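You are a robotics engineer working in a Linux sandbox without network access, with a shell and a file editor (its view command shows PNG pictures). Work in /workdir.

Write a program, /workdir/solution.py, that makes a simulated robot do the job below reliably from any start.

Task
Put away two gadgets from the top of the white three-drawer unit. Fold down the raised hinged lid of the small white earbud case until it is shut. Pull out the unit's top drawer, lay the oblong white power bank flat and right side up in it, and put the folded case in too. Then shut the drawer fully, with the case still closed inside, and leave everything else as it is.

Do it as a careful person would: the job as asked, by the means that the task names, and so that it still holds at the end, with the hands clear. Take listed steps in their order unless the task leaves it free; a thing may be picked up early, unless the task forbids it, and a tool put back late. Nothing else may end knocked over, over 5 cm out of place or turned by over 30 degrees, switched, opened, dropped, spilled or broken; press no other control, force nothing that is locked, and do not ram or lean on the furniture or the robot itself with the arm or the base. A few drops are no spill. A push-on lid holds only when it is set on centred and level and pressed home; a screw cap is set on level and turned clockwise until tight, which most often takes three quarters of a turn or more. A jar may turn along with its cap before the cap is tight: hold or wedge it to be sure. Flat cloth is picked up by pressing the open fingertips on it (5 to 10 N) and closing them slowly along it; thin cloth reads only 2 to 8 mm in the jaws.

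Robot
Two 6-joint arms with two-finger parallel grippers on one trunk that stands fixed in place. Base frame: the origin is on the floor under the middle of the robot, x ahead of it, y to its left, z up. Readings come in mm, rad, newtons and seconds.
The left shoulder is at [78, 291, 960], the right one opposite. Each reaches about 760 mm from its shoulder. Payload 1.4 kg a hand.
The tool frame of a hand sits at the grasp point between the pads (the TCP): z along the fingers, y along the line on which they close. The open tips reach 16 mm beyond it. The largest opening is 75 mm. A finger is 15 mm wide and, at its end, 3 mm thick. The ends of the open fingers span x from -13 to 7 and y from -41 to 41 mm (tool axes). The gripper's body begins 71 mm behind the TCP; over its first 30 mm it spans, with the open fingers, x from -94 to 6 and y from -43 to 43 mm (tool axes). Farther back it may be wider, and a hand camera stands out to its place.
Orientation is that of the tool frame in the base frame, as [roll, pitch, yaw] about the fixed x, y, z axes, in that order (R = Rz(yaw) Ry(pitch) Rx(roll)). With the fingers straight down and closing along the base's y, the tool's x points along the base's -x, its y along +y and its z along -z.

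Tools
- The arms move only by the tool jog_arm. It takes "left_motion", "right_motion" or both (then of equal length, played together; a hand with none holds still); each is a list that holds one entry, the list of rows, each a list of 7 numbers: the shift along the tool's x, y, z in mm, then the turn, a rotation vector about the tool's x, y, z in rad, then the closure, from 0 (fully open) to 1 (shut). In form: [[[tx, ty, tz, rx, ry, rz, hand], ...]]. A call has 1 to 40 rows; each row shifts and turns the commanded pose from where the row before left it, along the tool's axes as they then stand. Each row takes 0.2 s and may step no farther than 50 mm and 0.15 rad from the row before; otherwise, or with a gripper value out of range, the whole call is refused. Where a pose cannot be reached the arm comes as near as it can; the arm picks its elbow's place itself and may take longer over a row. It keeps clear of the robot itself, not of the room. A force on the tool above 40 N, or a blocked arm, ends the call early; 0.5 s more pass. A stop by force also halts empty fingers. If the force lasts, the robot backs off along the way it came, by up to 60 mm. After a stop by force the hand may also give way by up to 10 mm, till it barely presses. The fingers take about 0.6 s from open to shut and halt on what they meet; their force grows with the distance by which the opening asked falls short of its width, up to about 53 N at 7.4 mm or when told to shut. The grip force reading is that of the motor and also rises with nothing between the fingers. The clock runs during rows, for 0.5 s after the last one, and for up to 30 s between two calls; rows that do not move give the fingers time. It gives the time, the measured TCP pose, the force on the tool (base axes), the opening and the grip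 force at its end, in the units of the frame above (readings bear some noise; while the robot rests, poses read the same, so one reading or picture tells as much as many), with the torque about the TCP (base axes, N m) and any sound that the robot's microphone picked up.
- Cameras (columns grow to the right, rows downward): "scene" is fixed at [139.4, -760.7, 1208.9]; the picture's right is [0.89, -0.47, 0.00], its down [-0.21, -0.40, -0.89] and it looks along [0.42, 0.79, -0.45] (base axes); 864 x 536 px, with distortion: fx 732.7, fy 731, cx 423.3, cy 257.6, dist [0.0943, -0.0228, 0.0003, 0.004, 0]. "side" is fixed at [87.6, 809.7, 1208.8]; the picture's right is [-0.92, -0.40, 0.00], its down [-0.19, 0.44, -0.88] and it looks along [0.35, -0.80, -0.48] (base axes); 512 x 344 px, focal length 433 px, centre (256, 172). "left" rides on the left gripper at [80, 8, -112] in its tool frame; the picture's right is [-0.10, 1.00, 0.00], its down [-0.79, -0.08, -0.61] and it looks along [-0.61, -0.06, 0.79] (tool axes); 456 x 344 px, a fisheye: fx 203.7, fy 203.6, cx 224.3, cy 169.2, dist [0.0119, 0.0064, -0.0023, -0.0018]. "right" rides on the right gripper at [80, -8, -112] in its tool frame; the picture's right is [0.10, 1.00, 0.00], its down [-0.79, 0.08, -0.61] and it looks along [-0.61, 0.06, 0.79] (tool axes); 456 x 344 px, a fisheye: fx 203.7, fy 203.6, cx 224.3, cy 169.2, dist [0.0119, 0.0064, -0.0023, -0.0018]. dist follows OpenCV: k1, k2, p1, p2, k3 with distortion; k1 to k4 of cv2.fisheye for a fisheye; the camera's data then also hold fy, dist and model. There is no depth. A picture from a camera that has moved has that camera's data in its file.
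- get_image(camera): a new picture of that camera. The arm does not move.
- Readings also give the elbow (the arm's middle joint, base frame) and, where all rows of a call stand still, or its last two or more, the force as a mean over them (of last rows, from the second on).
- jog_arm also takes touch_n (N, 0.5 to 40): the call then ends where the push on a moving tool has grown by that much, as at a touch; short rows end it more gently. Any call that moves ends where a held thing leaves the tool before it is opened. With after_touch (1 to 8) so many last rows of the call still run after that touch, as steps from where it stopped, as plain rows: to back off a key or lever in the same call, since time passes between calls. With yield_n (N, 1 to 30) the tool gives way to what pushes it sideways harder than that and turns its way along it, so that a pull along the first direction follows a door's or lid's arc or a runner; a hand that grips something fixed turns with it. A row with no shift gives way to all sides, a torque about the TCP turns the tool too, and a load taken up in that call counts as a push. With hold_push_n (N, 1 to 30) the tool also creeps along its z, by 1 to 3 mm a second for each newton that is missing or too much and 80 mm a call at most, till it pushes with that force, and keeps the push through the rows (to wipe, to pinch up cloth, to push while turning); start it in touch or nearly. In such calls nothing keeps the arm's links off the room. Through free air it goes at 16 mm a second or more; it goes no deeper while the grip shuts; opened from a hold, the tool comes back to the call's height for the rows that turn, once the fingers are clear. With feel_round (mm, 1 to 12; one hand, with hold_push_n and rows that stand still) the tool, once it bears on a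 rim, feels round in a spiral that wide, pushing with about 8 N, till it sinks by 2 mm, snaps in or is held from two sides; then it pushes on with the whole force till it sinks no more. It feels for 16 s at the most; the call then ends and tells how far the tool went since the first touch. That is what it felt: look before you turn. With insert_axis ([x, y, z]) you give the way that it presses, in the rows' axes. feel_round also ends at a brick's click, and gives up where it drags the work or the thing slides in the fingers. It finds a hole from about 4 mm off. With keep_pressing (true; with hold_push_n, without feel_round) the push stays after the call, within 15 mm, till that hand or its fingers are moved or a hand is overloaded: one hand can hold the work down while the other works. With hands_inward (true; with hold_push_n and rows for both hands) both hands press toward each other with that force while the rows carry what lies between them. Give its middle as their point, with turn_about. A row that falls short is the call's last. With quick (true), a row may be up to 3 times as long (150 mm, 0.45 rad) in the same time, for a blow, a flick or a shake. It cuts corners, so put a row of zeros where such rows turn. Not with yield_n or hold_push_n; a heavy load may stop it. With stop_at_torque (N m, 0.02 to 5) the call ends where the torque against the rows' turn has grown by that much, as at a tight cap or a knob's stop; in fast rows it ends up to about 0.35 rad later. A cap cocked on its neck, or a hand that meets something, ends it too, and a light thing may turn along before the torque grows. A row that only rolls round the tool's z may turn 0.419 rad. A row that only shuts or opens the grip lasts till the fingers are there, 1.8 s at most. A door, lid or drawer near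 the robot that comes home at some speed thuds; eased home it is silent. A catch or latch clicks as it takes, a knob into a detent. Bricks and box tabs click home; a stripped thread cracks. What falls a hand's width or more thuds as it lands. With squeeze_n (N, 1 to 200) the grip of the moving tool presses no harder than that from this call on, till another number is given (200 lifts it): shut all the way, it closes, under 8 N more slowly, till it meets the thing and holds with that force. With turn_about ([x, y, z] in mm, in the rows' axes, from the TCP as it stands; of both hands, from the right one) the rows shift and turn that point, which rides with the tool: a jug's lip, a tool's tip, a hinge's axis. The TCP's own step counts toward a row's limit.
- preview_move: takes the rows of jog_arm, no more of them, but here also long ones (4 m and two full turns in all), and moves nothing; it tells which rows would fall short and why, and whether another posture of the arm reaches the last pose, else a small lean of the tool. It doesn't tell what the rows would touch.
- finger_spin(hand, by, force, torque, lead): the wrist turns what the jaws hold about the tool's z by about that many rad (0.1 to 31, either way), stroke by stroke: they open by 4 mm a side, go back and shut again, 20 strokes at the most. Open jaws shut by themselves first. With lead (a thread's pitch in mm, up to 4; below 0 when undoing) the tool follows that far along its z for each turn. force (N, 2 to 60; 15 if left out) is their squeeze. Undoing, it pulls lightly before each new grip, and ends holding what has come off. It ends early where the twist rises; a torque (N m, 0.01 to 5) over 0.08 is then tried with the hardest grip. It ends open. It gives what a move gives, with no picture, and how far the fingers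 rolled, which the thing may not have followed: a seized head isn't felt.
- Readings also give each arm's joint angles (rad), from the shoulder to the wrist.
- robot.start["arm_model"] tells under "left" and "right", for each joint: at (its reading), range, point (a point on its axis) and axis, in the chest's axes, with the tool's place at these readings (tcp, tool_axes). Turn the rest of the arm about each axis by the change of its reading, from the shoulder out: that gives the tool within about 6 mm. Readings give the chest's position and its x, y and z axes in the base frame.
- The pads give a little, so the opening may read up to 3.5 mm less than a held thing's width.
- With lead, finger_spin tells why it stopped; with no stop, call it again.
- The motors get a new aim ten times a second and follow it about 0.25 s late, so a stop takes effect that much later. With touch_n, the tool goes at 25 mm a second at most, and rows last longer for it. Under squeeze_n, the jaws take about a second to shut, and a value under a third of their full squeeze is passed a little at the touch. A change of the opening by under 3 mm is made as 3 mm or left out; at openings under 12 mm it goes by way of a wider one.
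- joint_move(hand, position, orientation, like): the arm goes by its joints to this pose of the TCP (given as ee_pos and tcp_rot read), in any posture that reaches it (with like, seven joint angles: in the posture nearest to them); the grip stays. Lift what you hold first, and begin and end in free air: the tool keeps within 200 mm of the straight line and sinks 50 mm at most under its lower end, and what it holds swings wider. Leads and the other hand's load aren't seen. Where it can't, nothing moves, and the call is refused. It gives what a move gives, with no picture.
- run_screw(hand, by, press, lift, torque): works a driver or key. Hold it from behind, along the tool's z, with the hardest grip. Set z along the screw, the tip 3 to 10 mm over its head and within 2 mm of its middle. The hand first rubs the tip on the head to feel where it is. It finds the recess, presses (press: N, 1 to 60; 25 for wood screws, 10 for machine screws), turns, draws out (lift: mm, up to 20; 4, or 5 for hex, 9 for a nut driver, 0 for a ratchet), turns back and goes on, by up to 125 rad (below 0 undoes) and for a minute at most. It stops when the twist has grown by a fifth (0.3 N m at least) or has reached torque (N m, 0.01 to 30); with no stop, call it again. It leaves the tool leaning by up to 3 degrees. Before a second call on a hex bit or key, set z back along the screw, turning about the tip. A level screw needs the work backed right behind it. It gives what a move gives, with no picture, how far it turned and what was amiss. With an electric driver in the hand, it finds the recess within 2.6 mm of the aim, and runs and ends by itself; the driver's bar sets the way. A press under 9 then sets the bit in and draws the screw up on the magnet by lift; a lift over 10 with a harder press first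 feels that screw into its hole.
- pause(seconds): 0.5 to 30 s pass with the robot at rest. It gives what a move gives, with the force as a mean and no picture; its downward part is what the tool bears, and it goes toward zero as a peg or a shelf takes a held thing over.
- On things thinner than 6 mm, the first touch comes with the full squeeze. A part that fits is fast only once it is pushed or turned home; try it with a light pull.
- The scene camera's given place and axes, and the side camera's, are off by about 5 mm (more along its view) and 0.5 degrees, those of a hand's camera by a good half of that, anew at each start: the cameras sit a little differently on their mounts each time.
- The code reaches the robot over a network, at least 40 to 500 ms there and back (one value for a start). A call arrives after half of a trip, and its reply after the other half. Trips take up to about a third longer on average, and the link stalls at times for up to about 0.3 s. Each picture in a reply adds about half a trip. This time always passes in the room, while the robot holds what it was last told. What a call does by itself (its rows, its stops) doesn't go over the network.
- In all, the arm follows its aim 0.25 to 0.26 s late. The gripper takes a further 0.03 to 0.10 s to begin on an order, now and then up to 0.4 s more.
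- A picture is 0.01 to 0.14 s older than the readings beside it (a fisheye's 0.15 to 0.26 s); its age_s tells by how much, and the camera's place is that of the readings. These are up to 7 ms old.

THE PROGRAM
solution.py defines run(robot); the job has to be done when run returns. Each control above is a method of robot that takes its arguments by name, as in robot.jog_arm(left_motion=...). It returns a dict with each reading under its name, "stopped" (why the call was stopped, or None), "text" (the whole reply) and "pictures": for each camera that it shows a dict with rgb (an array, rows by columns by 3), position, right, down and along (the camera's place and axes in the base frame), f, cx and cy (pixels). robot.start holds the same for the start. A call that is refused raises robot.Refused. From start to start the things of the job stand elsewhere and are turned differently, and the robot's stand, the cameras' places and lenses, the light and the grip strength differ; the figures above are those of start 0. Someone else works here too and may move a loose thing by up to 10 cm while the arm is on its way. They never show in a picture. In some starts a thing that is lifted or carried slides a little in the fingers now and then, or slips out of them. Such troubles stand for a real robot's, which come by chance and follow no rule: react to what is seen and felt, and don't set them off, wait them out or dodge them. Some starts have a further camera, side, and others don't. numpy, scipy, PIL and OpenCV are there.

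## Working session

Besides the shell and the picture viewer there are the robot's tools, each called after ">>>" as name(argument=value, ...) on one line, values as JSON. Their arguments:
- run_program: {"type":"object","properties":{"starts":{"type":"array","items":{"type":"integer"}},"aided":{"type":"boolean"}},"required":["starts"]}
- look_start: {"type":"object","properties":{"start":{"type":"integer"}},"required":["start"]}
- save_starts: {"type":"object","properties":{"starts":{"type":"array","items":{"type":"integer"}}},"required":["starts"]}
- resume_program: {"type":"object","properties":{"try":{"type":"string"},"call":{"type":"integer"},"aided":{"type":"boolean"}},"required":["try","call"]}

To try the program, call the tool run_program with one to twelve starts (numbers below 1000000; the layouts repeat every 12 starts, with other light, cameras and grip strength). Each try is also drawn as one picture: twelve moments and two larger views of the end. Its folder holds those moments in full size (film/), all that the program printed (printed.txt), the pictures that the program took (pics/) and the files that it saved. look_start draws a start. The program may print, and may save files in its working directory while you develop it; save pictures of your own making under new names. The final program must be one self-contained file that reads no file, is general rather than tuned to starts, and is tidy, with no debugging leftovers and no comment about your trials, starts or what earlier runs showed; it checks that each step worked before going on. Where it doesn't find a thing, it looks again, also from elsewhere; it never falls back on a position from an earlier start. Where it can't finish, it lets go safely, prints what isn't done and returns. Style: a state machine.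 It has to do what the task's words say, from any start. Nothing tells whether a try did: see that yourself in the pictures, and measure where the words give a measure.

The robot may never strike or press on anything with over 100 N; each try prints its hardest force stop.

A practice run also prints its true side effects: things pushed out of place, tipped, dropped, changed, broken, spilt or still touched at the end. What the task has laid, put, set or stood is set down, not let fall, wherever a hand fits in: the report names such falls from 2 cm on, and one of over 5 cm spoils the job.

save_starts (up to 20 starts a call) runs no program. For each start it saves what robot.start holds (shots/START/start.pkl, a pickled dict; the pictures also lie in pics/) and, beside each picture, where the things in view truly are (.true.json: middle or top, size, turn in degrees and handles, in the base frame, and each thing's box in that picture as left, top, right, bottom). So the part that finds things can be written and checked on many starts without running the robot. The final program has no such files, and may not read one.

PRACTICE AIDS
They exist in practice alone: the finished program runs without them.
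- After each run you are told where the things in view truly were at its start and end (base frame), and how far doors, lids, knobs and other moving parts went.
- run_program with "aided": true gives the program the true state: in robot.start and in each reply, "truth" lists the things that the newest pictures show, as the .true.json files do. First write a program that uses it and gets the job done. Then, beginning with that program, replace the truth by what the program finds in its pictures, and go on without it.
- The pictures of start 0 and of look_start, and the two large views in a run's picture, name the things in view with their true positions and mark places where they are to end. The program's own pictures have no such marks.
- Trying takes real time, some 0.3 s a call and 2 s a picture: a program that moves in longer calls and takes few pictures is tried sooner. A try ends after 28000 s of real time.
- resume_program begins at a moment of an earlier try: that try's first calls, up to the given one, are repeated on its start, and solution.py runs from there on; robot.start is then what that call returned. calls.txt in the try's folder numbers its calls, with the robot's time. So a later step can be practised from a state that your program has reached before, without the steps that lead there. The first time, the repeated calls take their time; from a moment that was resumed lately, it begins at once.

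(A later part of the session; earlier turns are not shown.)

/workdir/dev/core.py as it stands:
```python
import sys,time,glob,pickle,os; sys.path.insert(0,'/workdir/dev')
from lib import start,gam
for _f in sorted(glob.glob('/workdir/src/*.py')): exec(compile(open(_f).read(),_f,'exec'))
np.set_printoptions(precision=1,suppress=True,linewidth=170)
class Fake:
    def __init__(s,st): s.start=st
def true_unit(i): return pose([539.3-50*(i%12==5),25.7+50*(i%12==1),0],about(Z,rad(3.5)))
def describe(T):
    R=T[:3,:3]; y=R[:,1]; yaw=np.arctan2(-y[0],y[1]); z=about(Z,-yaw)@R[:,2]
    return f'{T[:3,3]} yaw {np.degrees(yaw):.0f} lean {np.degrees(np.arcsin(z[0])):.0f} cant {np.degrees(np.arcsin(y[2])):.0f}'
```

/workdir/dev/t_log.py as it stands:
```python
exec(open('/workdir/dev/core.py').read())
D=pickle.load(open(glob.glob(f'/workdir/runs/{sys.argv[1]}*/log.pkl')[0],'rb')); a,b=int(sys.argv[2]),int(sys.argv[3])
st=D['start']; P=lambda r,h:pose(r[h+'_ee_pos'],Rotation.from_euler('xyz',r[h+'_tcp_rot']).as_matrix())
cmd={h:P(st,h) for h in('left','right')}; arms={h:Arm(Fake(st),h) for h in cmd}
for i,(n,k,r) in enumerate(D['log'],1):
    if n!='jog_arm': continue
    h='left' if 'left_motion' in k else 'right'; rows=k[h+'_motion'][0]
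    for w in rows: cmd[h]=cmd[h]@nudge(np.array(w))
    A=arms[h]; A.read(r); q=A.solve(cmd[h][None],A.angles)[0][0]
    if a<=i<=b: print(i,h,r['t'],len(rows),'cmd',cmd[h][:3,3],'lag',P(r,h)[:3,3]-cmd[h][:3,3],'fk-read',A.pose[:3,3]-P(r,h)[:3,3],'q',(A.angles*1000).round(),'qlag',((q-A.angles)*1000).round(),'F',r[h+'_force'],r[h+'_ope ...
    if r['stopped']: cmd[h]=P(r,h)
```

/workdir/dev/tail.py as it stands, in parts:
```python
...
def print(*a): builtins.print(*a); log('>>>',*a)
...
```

>>> run_program(starts=[13,15,19,20,21,22], aided=true)

```text
start 13: the program ran to its end; ended at 431 s after 207 calls; force stops 0; side effects: none; picture: runs/010_start13/film.png
truly, at the start (base frame, mm): earbud case lid middle [619.0, 10.0, 741.0], turned to 100.0 degrees (shut 0.0, open 100.0); white unit top drawer middle [625.0, 81.0, 531.0], slid to 12.0 (shut 0.0, open 240.0); white power bank middle [600.0, 130.0, 707.0], turned -90.0 degrees; white unit top drawer top [688.0, 85.0, 464.0], turned -87.0 degrees; earbud case middle [590.0, 10.0, 709.0], turned -90.0 degrees; microphone cable middle [362.0, -218.0, 1264.0]; microphone arm lower link middle [671.0, -161.0, 990.0], turned to -0.0 degrees (shut -10.0, open 25.0); microphone arm swivel middle [665.0, -159.0, 788.0], turned to 0.0 degrees (shut -50.0, open 35.0)
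truly, at the end (base frame, mm): earbud case lid middle [613.0, -40.0, 721.0], turned to -0.0 degrees (shut 0.0, open 100.0); white unit top drawer middle [423.0, 69.0, 531.0], slid to 214.5 (shut 0.0, open 240.0); white power bank middle [437.0, 52.0, 471.0], turned -72.0 degrees; white unit top drawer top [486.0, 73.0, 464.0], turned -87.0 degrees; earbud case middle [613.0, -40.0, 709.0], turned -92.0 degrees; microphone cable middle [362.0, -218.0, 1264.0]; microphone arm lower link middle [671.0, -161.0, 990.0], turned to -0.0 degrees (shut -10.0, open 25.0); microphone arm swivel middle [665.0, -159.0, 788.0], turned to 0.0 degrees (shut -50.0, open 35.0)
truly, parts that move: earbud case lid turns from 0 (shut) to 100 (open) degrees: 100 at the start, -0 to 100 on the way, -0 at the end; white unit top drawer slides from 0 (shut) to 240 (open) mm: 12 at the start, 11.8 to 215.5 on the way, 214.5 at the end; microphone arm lower link turns from -10 (shut) to 25 (open) degrees: -0 at the start, -0 to -0 on the way, -0 at the end; microphone arm swivel turns from -50 (shut) to 35 (open) degrees: 0 at the start, 0 to 0 on the way, 0 at the end; audio interface monitor knob turns from 0 (shut) to 270 (open) degrees: 180 at the start, 180 to 180 on the way, 180 at the end; audio interface gain knob turns from 0 (shut) to 270 (open) degrees: 0 at the start, 0 to 0 on the way, 0 at the end; white unit middle drawer slides from 0 (shut) to 240 (open) mm: 0 at the start, 0 to 0 on the way, 0 at the end; white unit bottom drawer slides from 0 (shut) to 240 (open) mm: 0 at the start, 0 to 0 on the way, 0 at the end
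LAY: the left arm was stopped: stopped in row 7 (left hand): the held thing left the tool; the commanded pose is now the measured one
PICK: the earbud case is not where it was
Not done: laying the earbud case in the drawer, shutting the drawer fully.

start 15: the program ran to its end; ended at 387 s after 166 calls; force stops 0; side effects: none; picture: runs/010_start15/film.png
truly, at the start (base frame, mm): earbud case lid middle [619.0, -40.0, 741.0], turned to 100.0 degrees (shut 0.0, open 100.0); white unit top drawer middle [625.0, 31.0, 531.0], slid to 12.0 (shut 0.0, open 240.0); white power bank middle [600.0, 80.0, 707.0], turned -90.0 degrees; white unit top drawer top [688.0, 35.0, 464.0], turned -87.0 degrees; earbud case middle [590.0, -40.0, 709.0], turned -90.0 degrees; microphone cable middle [362.0, -268.0, 1264.0]; microphone arm lower link middle [671.0, -211.0, 990.0], turned to -0.0 degrees (shut -10.0, open 25.0); microphone arm swivel middle [665.0, -209.0, 788.0], turned to 0.0 degrees (shut -50.0, open 35.0); headset cable middle [768.0, 83.0, 705.0]
truly, at the end (base frame, mm): earbud case lid middle [588.0, -40.0, 721.0], turned to -0.0 degrees (shut 0.0, open 100.0); white unit top drawer middle [424.0, 19.0, 531.0], slid to 213.7 (shut 0.0, open 240.0); white power bank middle [663.0, 68.0, 707.0], turned -104.0 degrees; white unit top drawer top [487.0, 23.0, 464.0], turned -87.0 degrees; earbud case middle [588.0, -40.0, 709.0], turned -90.0 degrees; microphone cable middle [362.0, -268.0, 1264.0]; microphone arm lower link middle [671.0, -211.0, 990.0], turned to -0.0 degrees (shut -10.0, open 25.0); microphone arm swivel middle [665.0, -209.0, 788.0], turned to 0.0 degrees (shut -50.0, open 35.0)
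truly, parts that move: earbud case lid turns from 0 (shut) to 100 (open) degrees: 100 at the start, -0 to 100 on the way, -0 at the end; white unit top drawer slides from 0 (shut) to 240 (open) mm: 12 at the start, 12 to 215.3 on the way, 213.7 at the end; microphone arm lower link turns from -10 (shut) to 25 (open) degrees: -0 at the start, -0 to -0 on the way, -0 at the end; microphone arm swivel turns from -50 (shut) to 35 (open) degrees: 0 at the start, 0 to 0 on the way, 0 at the end; audio interface dim key slides from 0 (shut) to 2 (open) mm: -0 at the start, -0 to -0 on the way, -0 at the end; audio interface low cut key slides from 0 (shut) to 2 (open) mm: -0 at the start, -0 to -0 on the way, -0 at the end; audio interface mute key slides from 0 (shut) to 2 (open) mm: -0 at the start, -0 to -0 on the way, -0 at the end; audio interface phantom key slides from 0 (shut) to 2 (open) mm: -0 at the start, -0 to -0 on the way, -0 at the end
PICK: the power bank is not where it was
Not done: laying the power bank in the drawer, laying the earbud case in the drawer, shutting the drawer fully.

start 19: the program ran to its end; ended at 316 s after 163 calls; force stops 0; side effects: none; picture: runs/010_start19/film.png
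truly, at the start (base frame, mm): earbud case lid middle [619.0, -40.0, 741.0], turned to 100.0 degrees (shut 0.0, open 100.0); white unit top drawer middle [625.0, 31.0, 531.0], slid to 12.0 (shut 0.0, open 240.0); white power bank middle [600.0, 80.0, 707.0], turned -90.0 degrees; white unit top drawer top [688.0, 35.0, 464.0], turned -87.0 degrees; earbud case middle [590.0, -40.0, 709.0], turned -90.0 degrees; microphone arm lower link middle [671.0, -211.0, 990.0], turned to -0.0 degrees (shut -10.0, open 25.0); microphone arm swivel middle [665.0, -209.0, 788.0], turned to 0.0 degrees (shut -50.0, open 35.0); white gaming headset middle [735.0, -99.0, 783.0], turned -90.0 degrees; microphone cable to the interface middle [772.0, -243.0, 758.0]; audio interface dim key middle [772.0, -307.0, 788.0], slid to -0.0 (shut 0.0, open 2.0)
truly, at the end (base frame, mm): earbud case lid middle [657.0, 113.0, 485.0], turned to -0.0 degrees (shut 0.0, open 100.0); white unit top drawer middle [637.0, 32.0, 531.0], slid to 0.0 (shut 0.0, open 240.0); white power bank middle [660.0, 19.0, 471.0], turned -72.0 degrees; white unit top drawer top [700.0, 36.0, 464.0], turned -87.0 degrees; earbud case middle [657.0, 113.0, 473.0], turned -11.0 degrees; microphone arm lower link middle [671.0, -211.0, 990.0], turned to -0.0 degrees (shut -10.0, open 25.0); microphone arm swivel middle [665.0, -209.0, 788.0], turned to 0.0 degrees (shut -50.0, open 35.0)
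truly, parts that move: earbud case lid turns from 0 (shut) to 100 (open) degrees: 100 at the start, -0 to 100 on the way, -0 at the end; white unit top drawer slides from 0 (shut) to 240 (open) mm: 12 at the start, -0 to 203.3 on the way, 0 at the end; microphone arm lower link turns from -10 (shut) to 25 (open) degrees: -0 at the start, -0 to -0 on the way, -0 at the end; microphone arm swivel turns from -50 (shut) to 35 (open) degrees: 0 at the start, 0 to 0 on the way, 0 at the end; audio interface dim key slides from 0 (shut) to 2 (open) mm: -0 at the start, -0 to -0 on the way, -0 at the end; audio interface monitor knob turns from 0 (shut) to 270 (open) degrees: 180 at the start, 180 to 180 on the way, 180 at the end; audio interface gain knob turns from 0 (shut) to 270 (open) degrees: 0 at the start, 0 to 0 on the way, 0 at the end; white unit middle drawer slides from 0 (shut) to 240 (open) mm: 0 at the start, 0 to 0 on the way, 0 at the end

start 20: the program ran to its end; ended at 314 s after 159 calls; force stops 0; side effects: none; picture: runs/010_start20/film.png
truly, at the start (base frame, mm): earbud case lid middle [619.0, -40.0, 741.0], turned to 100.0 degrees (shut 0.0, open 100.0); white unit top drawer middle [625.0, 31.0, 531.0], slid to 12.0 (shut 0.0, open 240.0); white power bank middle [600.0, 80.0, 707.0], turned -90.0 degrees; white unit top drawer top [688.0, 35.0, 464.0], turned -86.0 degrees; earbud case middle [590.0, -40.0, 709.0], turned -90.0 degrees; microphone arm lower link middle [671.0, -210.0, 990.0], turned to -0.0 degrees (shut -10.0, open 25.0); microphone arm swivel middle [665.0, -209.0, 788.0], turned to 0.0 degrees (shut -50.0, open 35.0); microphone cable middle [362.0, -268.0, 1264.0]; white gaming headset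 middle [735.0, -98.0, 783.0], turned -90.0 degrees; microphone cable to the interface middle [772.0, -243.0, 758.0]
truly, at the end (base frame, mm): earbud case lid middle [587.0, -39.0, 721.0], turned to -0.0 degrees (shut 0.0, open 100.0); white unit top drawer middle [424.0, 19.0, 531.0], slid to 214.3 (shut 0.0, open 240.0); white power bank middle [627.0, 64.0, 707.0], turned -101.0 degrees; white unit top drawer top [486.0, 23.0, 464.0], turned -86.0 degrees; earbud case middle [587.0, -39.0, 709.0], turned -90.0 degrees; microphone cable middle [362.0, -268.0, 1264.0]; microphone arm lower link middle [671.0, -210.0, 990.0], turned to -0.0 degrees (shut -10.0, open 25.0); microphone arm swivel middle [665.0, -209.0, 788.0], turned to 0.0 degrees (shut -50.0, open 35.0)
truly, parts that move: earbud case lid turns from 0 (shut) to 100 (open) degrees: 100 at the start, -0 to 100 on the way, -0 at the end; white unit top drawer slides from 0 (shut) to 240 (open) mm: 12 at the start, 12 to 216 on the way, 214.3 at the end; microphone arm lower link turns from -10 (shut) to 25 (open) degrees: -0 at the start, -0 to -0 on the way, -0 at the end; microphone arm swivel turns from -50 (shut) to 35 (open) degrees: 0 at the start, 0 to 0 on the way, 0 at the end; audio interface dim key slides from 0 (shut) to 2 (open) mm: -0 at the start, -0 to -0 on the way, -0 at the end; audio interface low cut key slides from 0 (shut) to 2 (open) mm: -0 at the start, -0 to -0 on the way, -0 at the end; audio interface phantom key slides from 0 (shut) to 2 (open) mm: -0 at the start, -0 to -0 on the way, -0 at the end; audio interface monitor knob turns from 0 (shut) to 270 (open) degrees: 180 at the start, 180 to 180 on the way, 180 at the end
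PICK: the power bank is not where it was
Not done: laying the power bank in the drawer, laying the earbud case in the drawer, shutting the drawer fully.

start 21: the program ran to its end; ended at 321 s after 152 calls; force stops 0; side effects: none; picture: runs/010_start21/film.png
truly, at the start (base frame, mm): earbud case lid middle [619.0, -40.0, 741.0], turned to 100.0 degrees (shut 0.0, open 100.0); white unit top drawer middle [625.0, 31.0, 531.0], slid to 12.0 (shut 0.0, open 240.0); white power bank middle [600.0, 80.0, 707.0], turned -90.0 degrees; white unit top drawer top [688.0, 35.0, 464.0], turned -87.0 degrees; earbud case middle [590.0, -40.0, 709.0], turned -90.0 degrees; microphone cable middle [362.0, -268.0, 1264.0]; microphone arm lower link middle [671.0, -211.0, 990.0], turned to -0.0 degrees (shut -10.0, open 25.0); microphone arm swivel middle [665.0, -209.0, 788.0], turned to 0.0 degrees (shut -50.0, open 35.0)
truly, at the end (base frame, mm): earbud case lid middle [653.0, 114.0, 485.0], turned to -0.0 degrees (shut 0.0, open 100.0); white unit top drawer middle [637.0, 32.0, 531.0], slid to -0.0 (shut 0.0, open 240.0); white power bank middle [667.0, 14.0, 471.0], turned -73.0 degrees; white unit top drawer top [700.0, 36.0, 464.0], turned -87.0 degrees; microphone cable middle [362.0, -268.0, 1264.0]; microphone arm lower link middle [671.0, -211.0, 990.0], turned to -0.0 degrees (shut -10.0, open 25.0); microphone arm swivel middle [665.0, -209.0, 788.0], turned to 0.0 degrees (shut -50.0, open 35.0)
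truly, parts that move: earbud case lid turns from 0 (shut) to 100 (open) degrees: 100 at the start, -0 to 100 on the way, -0 at the end; white unit top drawer slides from 0 (shut) to 240 (open) mm: 12 at the start, -0 to 221.8 on the way, -0 at the end; microphone arm lower link turns from -10 (shut) to 25 (open) degrees: -0 at the start, -0 to -0 on the way, -0 at the end; microphone arm swivel turns from -50 (shut) to 35 (open) degrees: 0 at the start, 0 to 0 on the way, 0 at the end; audio interface monitor knob turns from 0 (shut) to 270 (open) degrees: 180 at the start, 180 to 180 on the way, 180 at the end; audio interface gain knob turns from 0 (shut) to 270 (open) degrees: 0 at the start, 0 to 0 on the way, 0 at the end; white unit middle drawer slides from 0 (shut) to 240 (open) mm: 0 at the start, 0 to 0 on the way, 0 at the end; white unit bottom drawer slides from 0 (shut) to 240 (open) mm: 0 at the start, 0 to 0 on the way, 0 at the end

start 22: the program ran to its end; ended at 312 s after 148 calls; force stops 0; side effects: none; picture: runs/010_start22/film.png
truly, at the start (base frame, mm): earbud case lid middle [619.0, -40.0, 741.0], turned to 100.0 degrees (shut 0.0, open 100.0); white unit top drawer middle [625.0, 31.0, 531.0], slid to 12.0 (shut 0.0, open 240.0); white power bank middle [600.0, 80.0, 707.0], turned -90.0 degrees; white unit top drawer top [688.0, 35.0, 464.0], turned -87.0 degrees; earbud case middle [590.0, -40.0, 709.0], turned -90.0 degrees; microphone cable middle [362.0, -268.0, 1264.0]; microphone arm lower link middle [671.0, -211.0, 990.0], turned to -0.0 degrees (shut -10.0, open 25.0); headset cable middle [768.0, 83.0, 705.0]; microphone arm swivel middle [665.0, -209.0, 788.0], turned to 0.0 degrees (shut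 -50.0, open 35.0)
truly, at the end (base frame, mm): earbud case lid middle [670.0, -84.0, 485.0], turned to -0.0 degrees (shut 0.0, open 100.0); white unit top drawer middle [637.0, 32.0, 531.0], slid to -0.0 (shut 0.0, open 240.0); white power bank middle [673.0, 8.0, 471.0], turned -71.0 degrees; earbud case middle [670.0, -84.0, 473.0], turned -162.0 degrees; microphone cable middle [362.0, -268.0, 1264.0]; microphone arm lower link middle [671.0, -211.0, 990.0], turned to -0.0 degrees (shut -10.0, open 25.0); microphone arm swivel middle [665.0, -209.0, 788.0], turned to 0.0 degrees (shut -50.0, open 35.0)
truly, parts that move: earbud case lid turns from 0 (shut) to 100 (open) degrees: 100 at the start, -0 to 100 on the way, -0 at the end; white unit top drawer slides from 0 (shut) to 240 (open) mm: 12 at the start, 0 to 213.9 on the way, -0 at the end; microphone arm lower link turns from -10 (shut) to 25 (open) degrees: -0 at the start, -0 to -0 on the way, -0 at the end; microphone arm swivel turns from -50 (shut) to 35 (open) degrees: 0 at the start, 0 to 0 on the way, 0 at the end; audio interface monitor knob turns from 0 (shut) to 270 (open) degrees: 180 at the start, 180 to 180 on the way, 180 at the end; audio interface gain knob turns from 0 (shut) to 270 (open) degrees: 0 at the start, 0 to 0 on the way, 0 at the end; white unit middle drawer slides from 0 (shut) to 240 (open) mm: 0 at the start, 0 to 0 on the way, 0 at the end; white unit bottom drawer slides from 0 (shut) to 240 (open) mm: 0 at the start, 0 to 0 on the way, 0 at the end
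```

```bash
cd /workdir; for s in 15 20; do sed -n '/^PICK/,$p' runs/010_start$s/log.txt | grep -v 'look#' | cut -c1-150 | head -60; echo; done
```

```text
PICK #58 t=123.5
  plan left [ 62.8  54.8 717.1] yaw -75 lean 40 cant -0 -> [-95.7 -16.3 481.8] yaw -75 lean 40 cant 0
   seen bank 23/0 [ 64.   48.  699.5] -3 0 true [ 64.1  50.3 700. ] -4 0 
   UNSEEN bank 0/0 [ 48.6  19.  699.5] -90 0 true [134.3  35.9 700. ] -18 0 
>>> PICK: the power bank is not where it was
RECOVER #66 t=145.7
SURVEY #70 t=153.0
   UNSEEN bank 0/0 [ 88.7  54.7 700. ] 68 0 true [134.3  35.9 700. ] -18 0 
   seen bank 36/2 [134.9  35.7 699.8] -18 0 true [134.3  35.9 700. ] -18 0 
   seen case 39/3 [ 44.5 -69.4 700.9] -4 0 true [ 44.8 -68.8 700. ] -4 0 -0.0
PICK #75 t=157.7
DRAW_NEAR #75 t=157.7
  plan left [125.2  35.7 727.2] yaw -0 lean 50 cant -0 way [-79.9   4.3   0. ]
   seen bank 8/0 [138.5  36.6 699.5] -17 0 true [134.3  35.9 700. ] -18 0 
  entered #81 t=181.7 miss [-1.2  1.7 -2.2] F [-4.5, 2.8, 1.1] op 18.0 q3 0.84
  pressed True #83 t=185.0 [141.3  36.2 717.9] F [-6.6, 2.7, 3.2] op 18.0 q3 0.82
SURVEY #86 t=194.4
   UNSEEN bank 0/0 [ 84.9  55.3 699.9] 67 0 true [129.3  36.2 700. ] -16 0 
   seen bank 41/2 [130.1  36.1 699.8] -17 0 true [129.3  36.2 700. ] -16 0 
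   seen case 37/0 [ 44.4 -69.6 701. ] -4 0 true [ 44.8 -68.8 700. ] -4 0 -0.0
PICK #92 t=200.6
DRAW_NEAR #92 t=200.6
  plan left [122.8  40.4 727.9] yaw -30 lean 45 cant -0 way [-75.1   3.9   0. ]
   seen bank 13/0 [130.   35.5 700. ] -16 0 true [129.3  36.2 700. ] -16 0 
  entered #98 t=224.1 miss [0.3 0.3 1.1] F [-5.6, 1.9, 3.0] op 18.0 q3 0.86
  pressed True #101 t=229.1 [132.9  34.7 717.6] F [-6.9, 3.4, 3.1] op 18.0 q3 0.85
SURVEY #104 t=238.3
   UNSEEN bank 0/0 [ 85.1  56.2 699.8] 66 0 true [129.3  36.2 700. ] -18 0 
   seen bank 39/4 [129.9  35.8 699.7] -17 0 true [129.3  36.2 700. ] -18 0 
   seen case 38/0 [ 44.3 -69.6 700.9] -4 0 true [ 44.8 -68.8 700. ] -4 0 -0.0
PICK #110 t=244.4
DRAW_NEAR #110 t=244.4
  plan left [122.5  40.  727.9] yaw -30 lean 45 cant -0 way [-74.9   4.2   0. ]
   seen bank 13/0 [129.6  35.3 700. ] -16 0 true [129.3  36.2 700. ] -18 0 
  entered #116 t=266.9 miss [ 1.5 -0.6  4.1] F [-4.7, 1.4, 1.3] op 19.5 q3 0.87
  pressed True #120 t=273.5 [134.9  33.5 716.7] F [-4.5, 1.8, 2.2] op 19.5 q3 0.86
SURVEY #123 t=282.8
   UNSEEN bank 0/0 [ 80.9  55.7 700.1] 71 0 true [126.3  36.4 700. ] -18 0 
   seen bank 37/2 [125.7  34.3 700.4] -18 0 true [126.3  36.4 700. ] -18 0 
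   seen case 37/0 [ 44.2 -69.7 701. ] -5 0 true [ 44.8 -68.8 700. ] -4 0 -0.0
PICK #129 t=289.0
DRAW_NEAR #129 t=289.0
  plan left [118.3  38.6 728.5] yaw -30 lean 45 cant 0 way [-70.7   5.7  -0. ]
   seen bank 12/0 [127.4  34.9 699.7] -18 0 true [126.3  36.4 700. ] -18 0 
  entered #135 t=311.4 miss [0.4 0.9 1.1] F [-6.0, 1.2, 2.2] op 19.2 q3 0.88
  pressed True #138 t=316.6 [130.8  34.7 717.1] F [-7.2, 1.9, 3.1] op 19.2 q3 0.87
SURVEY #141 t=325.8
   UNSEEN bank 0/0 [ 81.   57.3 700. ] 67 0 true [126.3  35.4 700. ] -18 0 
   seen bank 34/1 [125.9  35.2 699.8] -17 0 true [126.3  35.4 700. ] -18 0 
   seen case 36/1 [ 44.5 -69.4 700.9] -4 0 true [ 44.8 -68.8 700. ] -4 0 -0.0
PICK #147 t=331.9
DRAW_NEAR #147 t=331.9
  plan left [118.6  39.4 728. ] yaw -30 lean 45 cant -0 way [-70.9   4.8   0. ]
   seen bank 14/0 [126.2  34.8 699.9] -18 0 true [126.3  35.4 700. ] -18 0 
  entered #153 t=354.7 miss [ 0.1 -0.2 -0. ] F [-5.9, 2.9, 2.4] op 18.0 q3 0.89
  pressed True #156 t=359.7 [129.6  33.2 717.8] F [-11.4, 3.4, 4.8] op 18.0 q3 0.88
SURVEY #159 t=368.9
   UNSEEN bank 0/0 [ 81.9  57.6 700.1] 65 0 true [126.2  34.4 700. ] -18 0 
   seen bank 33/1 [126.   34.3 699.8] -18 0 true [126.2  34.4 700. ] -18 0 
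   seen case 33/1 [ 44.2 -69.8 701.1] -4 0 true [ 44.8 -68.8 700. ] -4 0 -0.0

PICK #53 t=99.3
  plan left [ 61.7  54.1 717.5] yaw -76 lean 40 cant -0 -> [-95.6 -16.3 481.8] yaw -75 lean 40 cant 0
   seen bank 24/0 [ 63.8  49.  699.2] -4 0 true [ 64.1  50.3 700. ] -4 0 
   UNSEEN bank 0/0 [ 91.   34.6 699.8] -21 0 true [117.7  25.9 700. ] -12 0 
>>> PICK: the power bank is not where it was
RECOVER #60 t=113.3
SURVEY #64 t=118.4
   UNSEEN bank 0/0 [ 94.4  43.  700.3] -12 0 true [117.7  25.9 700. ] -12 0 
   seen bank 45/4 [117.9  25.5 699.6] -12 0 true [117.7  25.9 700. ] -12 0 
   seen case 54/2 [ 43.9 -68.5 700.7] -4 0 true [ 43.8 -67.7 700. ] -4 0 -0.0
PICK #69 t=122.5
DRAW_NEAR #69 t=122.5
  plan left [110.6  29.8 727.7] yaw -30 lean 45 cant -0 way [-62.9  14.5   0. ]
   seen bank 13/0 [118.1  24.2 699.7] -13 0 true [117.7  25.9 700. ] -12 0 
  entered #75 t=142.3 miss [-1.9  0.8 -2.6] F [-11.9, 4.1, 3.6] op 18.2 q3 0.95
  pressed True #77 t=145.1 [120.2  24.7 718.2] F [-1.8, 0.1, 2.4] op 18.2 q3 0.94
SURVEY #80 t=152.6
   UNSEEN bank 0/0 [ 84.8  15.8 700.3] -13 0 true [114.7  27.1 700. ] -12 0 
   seen bank 45/4 [114.5  26.4 699.7] -13 0 true [114.7  27.1 700. ] -12 0 
   seen case 53/3 [ 43.9 -68.5 700.6] -4 0 true [ 43.8 -67.7 700. ] -4 0 -0.0
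PICK #86 t=157.9
DRAW_NEAR #86 t=157.9
  plan left [108.5  32.5 727.8] yaw -45 lean 45 cant -0 way [-59.5  13.6   0. ]
   seen bank 16/0 [115.2  26.  699.9] -13 0 true [114.7  27.1 700. ] -12 0 
  entered #92 t=179.3 miss [0.3 0.4 2. ] F [-5.3, 1.3, 2.3] op 17.9 q3 0.91
  pressed True #95 t=183.4 [118.6  25.2 717.6] F [-2.8, 1.4, 3.6] op 17.9 q3 0.91
SURVEY #98 t=190.6
   UNSEEN bank 0/0 [ 85.5  23.2 700.3] -12 0 true [113.7  27.2 700. ] -12 0 
   seen bank 44/4 [113.8  26.5 699.6] -13 0 true [113.7  27.2 700. ] -12 0 
   seen case 53/3 [ 43.9 -68.6 700.7] -3 0 true [ 43.8 -67.7 700. ] -4 0 -0.0
PICK #104 t=195.8
DRAW_NEAR #104 t=195.8
  plan left [107.8  32.5 727.8] yaw -45 lean 45 cant 0 way [-58.8  13.5   0. ]
   seen bank 16/0 [114.2  26.3 699.9] -13 0 true [113.7  27.2 700. ] -12 0 
  entered #110 t=216.0 miss [-2.2 -1.5 -2.1] F [-6.2, 2.3, 2.0] op 19.9 q3 0.91
  pressed True #112 t=218.8 [114.2  23.9 718. ] F [-4.6, 1.3, 1.6] op 19.9 q3 0.91
SURVEY #115 t=225.7
   UNSEEN bank 0/0 [ 85.9  38.6 700.6] -12 0 true [110.8  27.4 700. ] -12 0 
   seen bank 43/4 [110.7  27.3 699.6] -13 0 true [110.8  27.4 700. ] -12 0 
   seen case 55/3 [ 43.9 -68.6 700.7] -4 0 true [ 43.8 -67.7 700. ] -4 0 -0.0
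PICK #121 t=230.8
DRAW_NEAR #121 t=230.8
  plan left [104.7  33.3 727.7] yaw -45 lean 45 cant -0 way [-55.7  12.7   0. ]
   seen bank 18/0 [111.2  26.5 699.8] -13 0 true [110.8  27.4 700. ] -12 0 
  entered #129 t=255.8 miss [-1.4  2.  -2.2] F [-4.5, 2.5, 2.3] op 17.9 q3 0.98
  pressed True #131 t=258.5 [113.5  26.3 718.2] F [-5.9, 1.7, 3.0] op 17.9 q3 0.97
SURVEY #134 t=265.9
   UNSEEN bank 0/0 [ 83.5  46.4 700.2] -12 0 true [106.8  28.6 700. ] -12 0 
   seen bank 44/4 [106.8  28.8 699.6] -12 0 true [106.8  28.6 700. ] -12 0 
   seen case 53/3 [ 43.9 -68.6 700.7] -4 0 true [ 43.8 -67.7 700. ] -4 0 -0.0
PICK #140 t=271.0
DRAW_NEAR #140 t=271.0
  plan left [100.6  32.4 728.5] yaw -30 lean 40 cant 0 way [-51.8  11.2   0. ]
   seen bank 17/0 [107.1  28.3 699.7] -13 0 true [106.8  28.6 700. ] -12 0 
  entered #146 t=289.9 miss [-0.6 -0.6  2.3] F [-6.5, 2.5, 2.2] op 18.5 q3 0.88
  pressed True #149 t=294.1 [111.2  26.5 718.2] F [-2.5, 0.3, 2.9] op 18.5 q3 0.86
SURVEY #152 t=301.7
   seen bank 36/0 [ 89.8  32.4 699.8] -14 0 true [ 90.   32.6 700. ] -14 0 
   seen case 54/2 [ 43.8 -68.8 700.8] -3 0 true [ 43.8 -67.7 700. ] -4 0 -0.0
PICK #158 t=306.5
```

```bash
cd /workdir; sed -n '/^PICK/,$p' runs/010_start13/log.txt | grep -v 'look#' | cut -c1-150 | head -80
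```

```text
PICK #55 t=109.4
  plan left [ 62.7  54.2 717.6] yaw -82 lean 40 cant -0 -> [-108.4  -16.3  481.8] yaw -75 lean 40 cant 0
   seen bank 23/0 [ 63.4  48.8 699.6] -4 0 true [ 64.1  50.3 700. ] -4 0 
   seen bank 16/0 [ 62.8  46.9 700.1] -4 0 true [ 64.1  50.3 700. ] -4 0 
  entered #63 t=130.0 miss [-0.6 -0.8  1.2] F [-11.1, 1.6, 3.3] op 62.6 q3 0.93
  gripped #64 t=132.2 [ 62.   41.6 703.1] F [-4.4, 0.5, 2.0] op 35.4 q3 0.93
LAY #64 t=132.2
   !! 65 134.8 None stopped in row 7 (left hand): the held thing left the tool; the commanded pose is now the measured one
>>> LAY: the left arm was stopped: stopped in row 7 (left hand): the held thing left the tool; the commanded pose is now the measured one
RECOVER #65 t=134.8
SURVEY #69 t=140.8
   seen bank 23/0 [ 57.3  49.5 699.1] 10 0 true [ 57.1  50.7 700. ] 10 0 
   seen case 46/1 [ 45.4 -69.7 701.1] -4 0 true [ 45.8 -68.8 700. ] -4 0 -0.0
PICK #74 t=145.3
  plan left [ 56.8  52.6 717.5] yaw -80 lean 35 cant -0 -> [-107.9  -17.   482.4] yaw -75 lean 35 cant 0
   seen bank 25/1 [ 56.6  49.3 699.4] 9 0 true [ 57.1  50.7 700. ] 10 0 
   seen bank 22/0 [ 55.9  46.8 699.6] 9 0 true [ 57.1  50.7 700. ] 10 0 
  entered #82 t=165.8 miss [-3.9  1.6  0.5] F [-8.0, 1.5, 3.4] op 62.9 q3 0.88
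  gripped #83 t=168.3 [ 57.3  44.4 703. ] F [-4.1, 1.1, 2.0] op 34.7 q3 0.89
LAY #83 t=168.3
   held [ 53.2  49.  737.1] 9 op 34.7 true [ 54.1  51.9 737. ] 8 1 
   held [-109.3  -15.5  741. ] 15 op 34.7 true [-108.1  -12.3  741. ] 14 1 
   held [-113.1  -18.5  485.9] 15 op 34.7 true [-110.3  -15.2  487. ] 14 1 
  pressed True #95 t=189.2 [-104.   -22.4  466.5] F [-3.0, 1.1, 4.5] op 34.7 q3 1.43
SURVEY #100 t=199.0
   seen bank 58/3 [-103.3  -18.7  463.4] 14 0 true [-103.4  -17.6  464. ] 14 0 
   seen case 48/1 [ 45.8 -69.7 700.9] -4 0 true [ 45.8 -68.8 700. ] -4 0 -0.0
PICK #105 t=204.1
  plan left [ 42.8 -69.4 719.3] yaw -4 lean 35 cant 0 -> [-107.  -116.9  482.4] yaw -90 lean 35 cant 0
   seen case 21/0 [ 46.6 -69.8 699.9] -4 0 true [ 45.8 -68.8 700. ] -4 0 -0.0
   UNSEEN case 0/0 [ 34.9 -82.3 700.3] 6 0 true [  64.  -164.1  700. ] -4 0 -0.0
>>> PICK: the earbud case is not where it was
RECOVER #112 t=221.1
SURVEY #116 t=226.7
   seen bank 58/0 [-103.2  -19.1  463.4] 14 0 true [-103.4  -17.6  464. ] 14 0 
   UNSEEN case 3/0 [  71.3 -102.4  699.2] -12 58 true [  64.  -164.1  700. ] -4 0 -0.0
   seen case 27/14 [  64.3 -164.3  701.3] -3 0 true [  64.  -164.1  700. ] -4 0 -0.0
PICK #121 t=231.1
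DRAW_NEAR #121 t=231.1
  plan right [  58.6 -165.8  738.7] yaw 15 lean 35 cant 0 way [-9.3 44.3 -0. ]
   seen case 18/1 [  65.2 -161.9  699.6] -3 0 true [  64.  -164.1  700. ] -4 0 -0.0
  entered #127 t=271.9 miss [-1.2  0.7 -2. ] F [-4.0, -1.9, 1.7] op 17.7 q3 1.02
  pressed True #129 t=274.9 [  67.4 -160.1  726.7] F [-9.3, -3.6, 4.3] op 17.7 q3 1.02
SURVEY #132 t=281.6
   seen bank 56/1 [-103.7  -16.8  463.5] 14 0 true [-103.4  -17.6  464. ] 14 0 
   seen case 27/4 [  67.1 -127.8  700.8] -5 0 true [  67.2 -128.3  700. ] -4 0 -0.0
PICK #138 t=286.6
DRAW_NEAR #138 t=286.6
  plan right [  61.5 -129.4  738.2] yaw 15 lean 35 cant 0 way [-12.1   7.8  -0. ]
   seen case 20/0 [  68.2 -127.6  699.7] -4 0 true [  67.2 -128.3  700. ] -4 0 -0.0
  entered #143 t=302.9 miss [-1.1 -1.2 -1.7] F [-5.0, -2.0, 3.4] op 18.4 q3 0.85
  pressed True #145 t=305.8 [  69.7 -127.7  726.3] F [-6.9, -2.2, 3.5] op 18.4 q3 0.85
SURVEY #148 t=311.7
   seen bank 58/0 [-104.   -16.8  463.5] 14 0 true [-103.4  -17.6  464. ] 14 0 
   seen case 25/2 [  67.8 -124.9  700.9] -5 0 true [  67.4 -125.3  700. ] -4 0 -0.0
PICK #154 t=316.8
DRAW_NEAR #154 t=316.8
  plan right [  60.6 -124.9  737.7] yaw -0 lean 40 cant 0 way [-12.8   4.9  -0. ]
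   seen case 23/0 [  67.9 -125.4  699.9] -4 0 true [  67.4 -125.3  700. ] -4 0 -0.0
  entered #159 t=334.0 miss [ 1.2 -0.2  0.8] F [-6.5, -3.1, 1.6] op 18.0 q3 1.00
  pressed True #162 t=338.5 [  73.8 -124.9  726. ] F [-6.6, -3.4, 3.6] op 18.0 q3 0.98
SURVEY #165 t=344.0
   seen bank 59/0 [-103.9  -16.7  463.6] 14 0 true [-103.4  -17.6  464. ] 14 0 
   seen case 27/1 [  65.6 -123.7  700.8] -4 0 true [  65.4 -124.1  700. ] -4 0 -0.0
PICK #171 t=349.4
DRAW_NEAR #171 t=349.4
  plan right [  59.9 -125.2  738.2] yaw 15 lean 35 cant -0 way [-10.6   3.7  -0. ]
   seen case 20/0 [  66.8 -122.9  699.4] -5 0 true [  65.4 -124.1  700. ] -4 0 -0.0
  entered #176 t=367.7 miss [-0.1 -1.3  0.5] F [-0.8, -0.3, 2.0] op 17.7 q3 0.86
  pressed True #179 t=372.2 [  69.9 -122.8  726.5] F [-4.9, -2.6, 2.6] op 17.7 q3 0.85
SURVEY #182 t=377.7
   seen bank 57/0 [-103.7  -17.   463.5] 14 0 true [-103.4  -17.6  464. ] 14 0 
   seen case 28/0 [  67.  -122.3  700.9] -5 0 true [  66.5 -122.2  700. ] -4 0 -0.0
PICK #188 t=382.8
DRAW_NEAR #188 t=382.8
  plan right [  59.8 -122.3  737.7] yaw -0 lean 40 cant 0 way [-12.    2.3  -0. ]
   seen case 23/0 [  67.2 -122.7  700. ] -4 0 true [  66.5 -122.2  700. ] -4 0 -0.0
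  entered #193 t=401.4 miss [ 0.5 -2.2  2.4] F [0.0, 1.0, 1.3] op 18.4 q3 1.00
  pressed True #197 t=407.4 [  72.7 -122.6  724.9] F [-5.2, -1.3, 3.5] op 18.4 q3 0.99
SURVEY #200 t=413.3
```

```bash
cd /workdir; python3 dev/t_log.py 010_start15 97 103 | cut -c1-220; python3 dev/t_log.py 010_start20 145 151 | cut -c1-220;  python3 dev/t_log.py 010_start13 126 131 | cut -c1-220
```

```text
97 left 220.8 2 cmd [636.9  85.7 762.6] lag [ 0.9 -1.5  7.2] fk-read [-0.1 -0.6  0. ] q [ 337. 1101. 1136.  154. 1466.  -99.] qlag [-2. 14. -3. -2.  2. -1.] F [-0.8, 0.5, 0.8] 18.0  []
98 left 224.1 12 cmd [663.   72.3 723.6] lag [1.1 2.2 7.7] fk-read [ 0.2 -0.1 -0. ] q [ 342. 1319.  857.  206. 1491.  -79.] qlag [  5.  18.  -6. -10.   5.   5.] F [-5.6, 1.9, 3.0] 18.0  []
99 left 225.7 4 cmd [662.9  72.3 720.1] lag [1.5 1.7 7.7] fk-read [ 0.2  0.2 -0.6] q [ 342. 1330.  852.  199. 1491.  -79.] qlag [ 5. 15. -3. -9.  5.  5.] F [-4.1, 2.1, 2.2] 18.0  []
100 left 227.4 4 cmd [662.8  72.3 716.6] lag [ 2.8  1.4 10.7] fk-read [ 0.9 -0.1  0.6] q [ 342. 1332.  850.  190. 1491.  -79.] qlag [ 5. 21. -3. -5.  5.  5.] F [-8.7, 3.4, 3.5] 18.0  []
101 left 229.1 4 cmd [662.7  72.3 713. ] lag [ 4.3  0.8 14.5] fk-read [-0.2  0.4 -0.8] q [ 342. 1335.  850.  185. 1491.  -79.] qlag [ 5. 26. -6. -6.  5.  5.] F [-6.9, 3.4, 3.1] 18.0  []
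102 left 233.7 19 cmd [594.9  69.1 726.3] lag [-2.5  4.5 -7.8] fk-read [ 0.1 -0.7  0. ] q [ 393. 1073. 1445. -143. 1524.  -45.] qlag [  7. -14.   6. -12.  12.   7.] F [5.6, -1.5, -2.3] 18.0  []
103 left 235.8 6 cmd [592.7  70.9 759.1] lag [-2.   3.4 -7.5] fk-read [0.9 0.2 0.3] q [ 391.  986. 1459.  -65. 1524.  -45.] qlag [  7. -12.  -4.   8.   6.   3.] F [2.7, -1.0, -2.4] 18.0  []
145 left 286.9 2 cmd [615.8  74.6 770.3] lag [ 1.9 -3.8  6.8] fk-read [0.2 0.1 0.3] q [ 375. 1066. 1141.  243. 1501.  -66.] qlag [-6.  7. 11. -7. -6. -5.] F [-0.8, 0.3, 1.0] 18.5  []
146 left 289.9 12 cmd [642.1  64.9 727.4] lag [-1.2 -2.4  7.4] fk-read [ 0.5 -0.3  0.3] q [ 374. 1283.  876.  298. 1499.  -72.] qlag [ -6.  16.  -0. -15.  -7.  -2.] F [-6.5, 2.5, 2.2] 18.5  []
147 left 291.3 4 cmd [642.   64.9 723.9] lag [-0.2 -2.1  6.8] fk-read [-0.4 -0.6 -0.1] q [ 374. 1293.  874.  290. 1499.  -72.] qlag [ -6.  14.   0. -13.  -7.  -2.] F [-5.8, 1.7, 1.3] 18.5  []
148 left 292.7 4 cmd [642.   64.9 720.4] lag [ 2.3 -3.2  9.4] fk-read [-0.1 -0.6 -0.2] q [ 374. 1304.  860.  284. 1499.  -72.] qlag [ -6.  10.  13. -13.  -7.  -2.] F [-5.2, 2.4, 2.9] 18.5  []
149 left 294.1 4 cmd [641.9  65.  716.9] lag [ 3.7 -3.3 12.7] fk-read [ 0.3 -0.3  0.5] q [ 372. 1304.  862.  274. 1497.  -72.] qlag [ -4.  18.   9. -10.  -5.  -2.] F [-2.5, 0.3, 2.9] 18.5  []
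150 left 297.7 15 cmd [597.4  66.7 732.4] lag [ 5.1 -0.7 -2.5] fk-read [0.1 0.1 0.1] q [ 396. 1096. 1316.   -3. 1518.  -56.] qlag [  1. -21.  28.  -1.  -2.   7.] F [7.1, -1.7, -2.6] 18.5  []
151 left 299.4 6 cmd [602.7  65.  773.8] lag [ 0.2  0.9 -8.5] fk-read [-0.1  0.5 -0.3] q [ 396. 1016. 1318.   75. 1520.  -56.] qlag [  3. -24.  16.  -7.   2.   6.] F [3.5, -2.1, -2.2] 18.5  []
126 right 268.4 2 cmd [588.3 -91.9 793.5] lag [ 2.  -0.6  5.2] fk-read [-0.2 -0.3 -0.5] q [ 380.  953. 1229.  361. 1607.   44.] qlag [ 2.  8.  0. -0. -1. -1.] F [-5.5, -2.2, 1.9] 17.7  []
127 right 271.9 14 cmd [606.4 -81.5 730.2] lag [ 4.1 -0.7  7.6] fk-read [-0.1 -0.8  0.1] q [ 380. 1185. 1016.  365. 1600.   52.] qlag [  3.   5.  21. -21.  -5.   7.] F [-4.0, -1.9, 1.7] 17.7  []
128 right 273.4 4 cmd [606.4 -81.5 726.7] lag [ 5.3 -0.4 10.8] fk-read [-0.1 -0.7 -0.6] q [ 380. 1187. 1019.  353. 1600.   52.] qlag [  3.  10.  18. -17.  -5.   7.] F [-7.0, -2.6, 4.1] 17.7  []
129 right 274.9 4 cmd [606.3 -81.5 723.2] lag [ 7.  -0.2 14.1] fk-read [ 0.2 -0.1  0.5] q [ 380. 1187. 1019.  344. 1600.   52.] qlag [  3.  18.  18. -15.  -5.   7.] F [-9.3, -3.6, 4.3] 17.7  []
130 right 278.2 13 cmd [599.3 -37.5 725.8] lag [10.8 -2.1 12. ] fk-read [ 0.2 -0.6  0.2] q [ 457. 1243.  911.  380. 1658.  113.] qlag [10.  9. 20.  3. -4. 12.] F [-4.3, -3.2, 2.0] 17.3  []
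131 right 280.1 6 cmd [612.4 -37.  782.3] lag [ -1.8  -3.1 -14. ] fk-read [ 0.5 -0.6  0.7] q [ 457. 1197.  873.  471. 1663.  112.] qlag [  4. -28.   9.  -0.   1.   7.] F [-2.8, -0.8, -2.5] 17.7  []
```

```bash
cd /workdir; cp solution.py /tmp/sol_keep.py; cat > solution.py <<'E'
import numpy as np
from scipy.spatial.transform import Rotation as Ro
def run(robot):
    r=robot.start; print([k for k in r if k in('arm_model','pictures','truth')])
    R=Ro.from_euler('xyz',r['left_tcp_rot']).as_matrix(); c=1-18/75
    def mv(d,n=4):
        v=R.T@np.array(d,float)/n; r=robot.jog_arm(left_motion=[[[*v.tolist(),0,0,0,c]]*n])
        p=robot.get_image(camera='left'); b=[o for o in p.get('truth',[]) if o['name']=='white power bank']
        print(d,r['left_ee_pos'],r['left_force'],b and (b[0]['centre'],b[0]['yaw'],b[0]['tilt']),r['stopped'])
    mv((0,0,0),1)
    for _ in range(5): mv((-12,0,0))
    mv((0,0,40))
E
```

```text
(no output)
```

>>> resume_program(try="010_start15", call=101, aided=true)

```text
start 15: the program ran to its end; ended at 244 s after 14 calls; force stops 0; side effects: none; picture: runs/011_start15/film.png
truly, at the start (base frame, mm): earbud case lid middle [619.0, -40.0, 741.0], turned to 100.0 degrees (shut 0.0, open 100.0); white unit top drawer middle [625.0, 31.0, 531.0], slid to 12.0 (shut 0.0, open 240.0); white power bank middle [600.0, 80.0, 707.0], turned -90.0 degrees; white unit top drawer top [688.0, 35.0, 464.0], turned -87.0 degrees; earbud case middle [590.0, -40.0, 709.0], turned -90.0 degrees; microphone cable middle [362.0, -268.0, 1264.0]; microphone arm lower link middle [671.0, -211.0, 990.0], turned to -0.0 degrees (shut -10.0, open 25.0); microphone arm swivel middle [665.0, -209.0, 788.0], turned to 0.0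 degrees (shut -50.0, open 35.0); headset cable middle [768.0, 83.0, 705.0]
truly, at the end (base frame, mm): earbud case lid middle [588.0, -40.0, 721.0], turned to -0.0 degrees (shut 0.0, open 100.0); white unit top drawer middle [424.0, 19.0, 531.0], slid to 213.7 (shut 0.0, open 240.0); white power bank middle [667.0, 70.0, 707.0], turned -103.0 degrees; white unit top drawer top [487.0, 23.0, 464.0], turned -87.0 degrees; earbud case middle [588.0, -40.0, 709.0], turned -90.0 degrees; headset cable middle [768.0, 83.0, 705.0]; white gaming headset middle [735.0, -99.0, 783.0], turned -90.0 degrees; microphone arm swivel middle [665.0, -209.0, 788.0], turned to 0.0 degrees (shut -50.0, open 35.0); microphone cable middle [362.0, -268.0, 1264.0]; microphone cable to the interface middle [772.0, -243.0, 758.0]; microphone arm lower link middle [671.0, -211.0, 990.0], turned to -0.0 degrees (shut -10.0, open 25.0); audio interface dim key middle [772.0, -307.0, 788.0], slid to -0.0 (shut 0.0, open 2.0); white unit middle drawer middle [637.0, 32.0, 323.0], slid to 0.0 (shut 0.0, open 240.0); audio interface low cut key middle [805.0, -306.0, 796.0], slid to -0.0 (shut 0.0, open 2.0)
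truly, parts that move: earbud case lid turns from 0 (shut) to 100 (open) degrees: 100 at the start, -0 to 100 on the way, -0 at the end; white unit top drawer slides from 0 (shut) to 240 (open) mm: 12 at the start, 12 to 215.3 on the way, 213.7 at the end; microphone arm lower link turns from -10 (shut) to 25 (open) degrees: -0 at the start, -0 to -0 on the way, -0 at the end; microphone arm swivel turns from -50 (shut) to 35 (open) degrees: 0 at the start, 0 to 0 on the way, 0 at the end; audio interface dim key slides from 0 (shut) to 2 (open) mm: -0 at the start, -0 to -0 on the way, -0 at the end; audio interface low cut key slides from 0 (shut) to 2 (open) mm: -0 at the start, -0 to -0 on the way, -0 at the end; audio interface mute key slides from 0 (shut) to 2 (open) mm: -0 at the start, -0 to -0 on the way, -0 at the end; audio interface phantom key slides from 0 (shut) to 2 (open) mm: -0 at the start, -0 to -0 on the way, -0 at the end
['truth', 'pictures', 'arm_model']
(0, 0, 0) [667.1, 73.1, 727.3] [-6.9, 2.4, 4.5] ([667.0, 70.0, 707.0], -103.0, 0) None
(-12, 0, 0) [664.4, 71.0, 727.3] [6.5, -1.6, -0.4] ([668.0, 70.0, 707.0], -103.0, 0) None
(-12, 0, 0) [651.5, 70.1, 727.0] [6.8, -3.2, -0.7] ([668.0, 70.0, 707.0], -103.0, 0) None
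(-12, 0, 0) [632.8, 72.9, 718.3] [6.3, -1.2, -2.2] ([667.0, 70.0, 707.0], -103.0, 0) None
(-12, 0, 0) [619.2, 74.5, 714.0] [6.6, -2.3, -3.0] ([667.0, 70.0, 707.0], -103.0, 0) None
(-12, 0, 0) [607.6, 74.2, 714.1] [5.6, -2.0, -2.8] ([667.0, 70.0, 707.0], -103.0, 0) None
(0, 0, 40) [604.3, 74.7, 748.9] [4.3, -1.6, -3.0] ([667.0, 70.0, 707.0], -103.0, 0) None
```

```bash
cd /workdir; sed -i 's/    mv((0,0,0),1)/    mv((0,0,-12)); mv((0,0,-12))/; s/for _ in range(5): mv((-12,0,0))/for _ in range(6): mv((-12,0,0))/; s/mv((0,0,40))/mv((0,0,70),8)/' solution.py
```

```text
(no output)
```

>>> resume_program(try="010_start15", call=101, aided=true)

```text
start 15: the program ran to its end; ended at 250 s after 18 calls; force stops 0; side effects: none; picture: runs/012_start15/film.png
truly, at the start (base frame, mm): earbud case lid middle [619.0, -40.0, 741.0], turned to 100.0 degrees (shut 0.0, open 100.0); white unit top drawer middle [625.0, 31.0, 531.0], slid to 12.0 (shut 0.0, open 240.0); white power bank middle [600.0, 80.0, 707.0], turned -90.0 degrees; white unit top drawer top [688.0, 35.0, 464.0], turned -87.0 degrees; earbud case middle [590.0, -40.0, 709.0], turned -90.0 degrees; microphone cable middle [362.0, -268.0, 1264.0]; microphone arm lower link middle [671.0, -211.0, 990.0], turned to -0.0 degrees (shut -10.0, open 25.0); microphone arm swivel middle [665.0, -209.0, 788.0], turned to 0.0 degrees (shut -50.0, open 35.0); headset cable middle [768.0, 83.0, 705.0]
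truly, at the end (base frame, mm): earbud case lid middle [588.0, -40.0, 721.0], turned to -0.0 degrees (shut 0.0, open 100.0); white unit top drawer middle [424.0, 19.0, 531.0], slid to 213.7 (shut 0.0, open 240.0); white power bank middle [578.0, 79.0, 707.0], turned -110.0 degrees; white unit top drawer top [487.0, 23.0, 464.0], turned -87.0 degrees; earbud case middle [588.0, -40.0, 709.0], turned -90.0 degrees; headset cable middle [768.0, 83.0, 705.0]; white gaming headset middle [735.0, -99.0, 783.0], turned -90.0 degrees; microphone arm swivel middle [665.0, -209.0, 788.0], turned to 0.0 degrees (shut -50.0, open 35.0); microphone cable middle [362.0, -268.0, 1264.0]; microphone cable to the interface middle [772.0, -243.0, 758.0]; microphone arm lower link middle [671.0, -211.0, 990.0], turned to -0.0 degrees (shut -10.0, open 25.0); audio interface dim key middle [772.0, -307.0, 788.0], slid to -0.0 (shut 0.0, open 2.0); white unit middle drawer middle [637.0, 32.0, 323.0], slid to 0.0 (shut 0.0, open 240.0); audio interface low cut key middle [805.0, -306.0, 796.0], slid to -0.0 (shut 0.0, open 2.0)
truly, parts that move: earbud case lid turns from 0 (shut) to 100 (open) degrees: 100 at the start, -0 to 100 on the way, -0 at the end; white unit top drawer slides from 0 (shut) to 240 (open) mm: 12 at the start, 12 to 213.7 on the way, 213.7 at the end; microphone arm lower link turns from -10 (shut) to 25 (open) degrees: -0 at the start, -0 to -0 on the way, -0 at the end; microphone arm swivel turns from -50 (shut) to 35 (open) degrees: 0 at the start, 0 to 0 on the way, 0 at the end; audio interface dim key slides from 0 (shut) to 2 (open) mm: -0 at the start, -0 to -0 on the way, -0 at the end; white unit middle drawer slides from 0 (shut) to 240 (open) mm: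 0 at the start, 0 to 0 on the way, 0 at the end; audio interface low cut key slides from 0 (shut) to 2 (open) mm: -0 at the start, -0 to -0 on the way, -0 at the end; audio interface phantom key slides from 0 (shut) to 2 (open) mm: -0 at the start, -0 to -0 on the way, -0 at the end
['truth', 'pictures', 'arm_model']
(0, 0, -12) [675.1, 69.7, 726.8] [-4.0, 1.9, 4.5] ([668.0, 69.0, 707.0], -103.0, 0) None
(0, 0, -12) [681.5, 67.6, 723.2] [-6.7, 3.5, 5.5] ([665.0, 70.0, 707.0], -104.0, 0) None
(-12, 0, 0) [677.7, 67.3, 722.6] [6.0, -1.8, 1.6] ([661.0, 71.0, 707.0], -105.0, 0) None
(-12, 0, 0) [666.2, 68.0, 722.6] [9.4, -2.5, 0.1] ([649.0, 72.0, 707.0], -105.0, 0) None
(-12, 0, 0) [655.5, 67.8, 722.5] [8.7, -1.7, 0.5] ([639.0, 72.0, 707.0], -106.0, 0) None
(-12, 0, 0) [643.2, 67.7, 722.2] [8.0, -2.2, 1.4] ([627.0, 72.0, 707.0], -106.0, 0) None
(-12, 0, 0) [631.7, 67.7, 722.0] [6.2, -1.5, 1.8] ([615.0, 72.0, 707.0], -107.0, 0) None
(-12, 0, 0) [619.9, 66.9, 721.8] [5.4, -0.1, 1.4] ([604.0, 71.0, 707.0], -108.0, 0) None
(0, 0, 70) [592.5, 75.2, 754.0] [2.8, -1.8, -3.0] ([578.0, 79.0, 707.0], -110.0, 0) None
```

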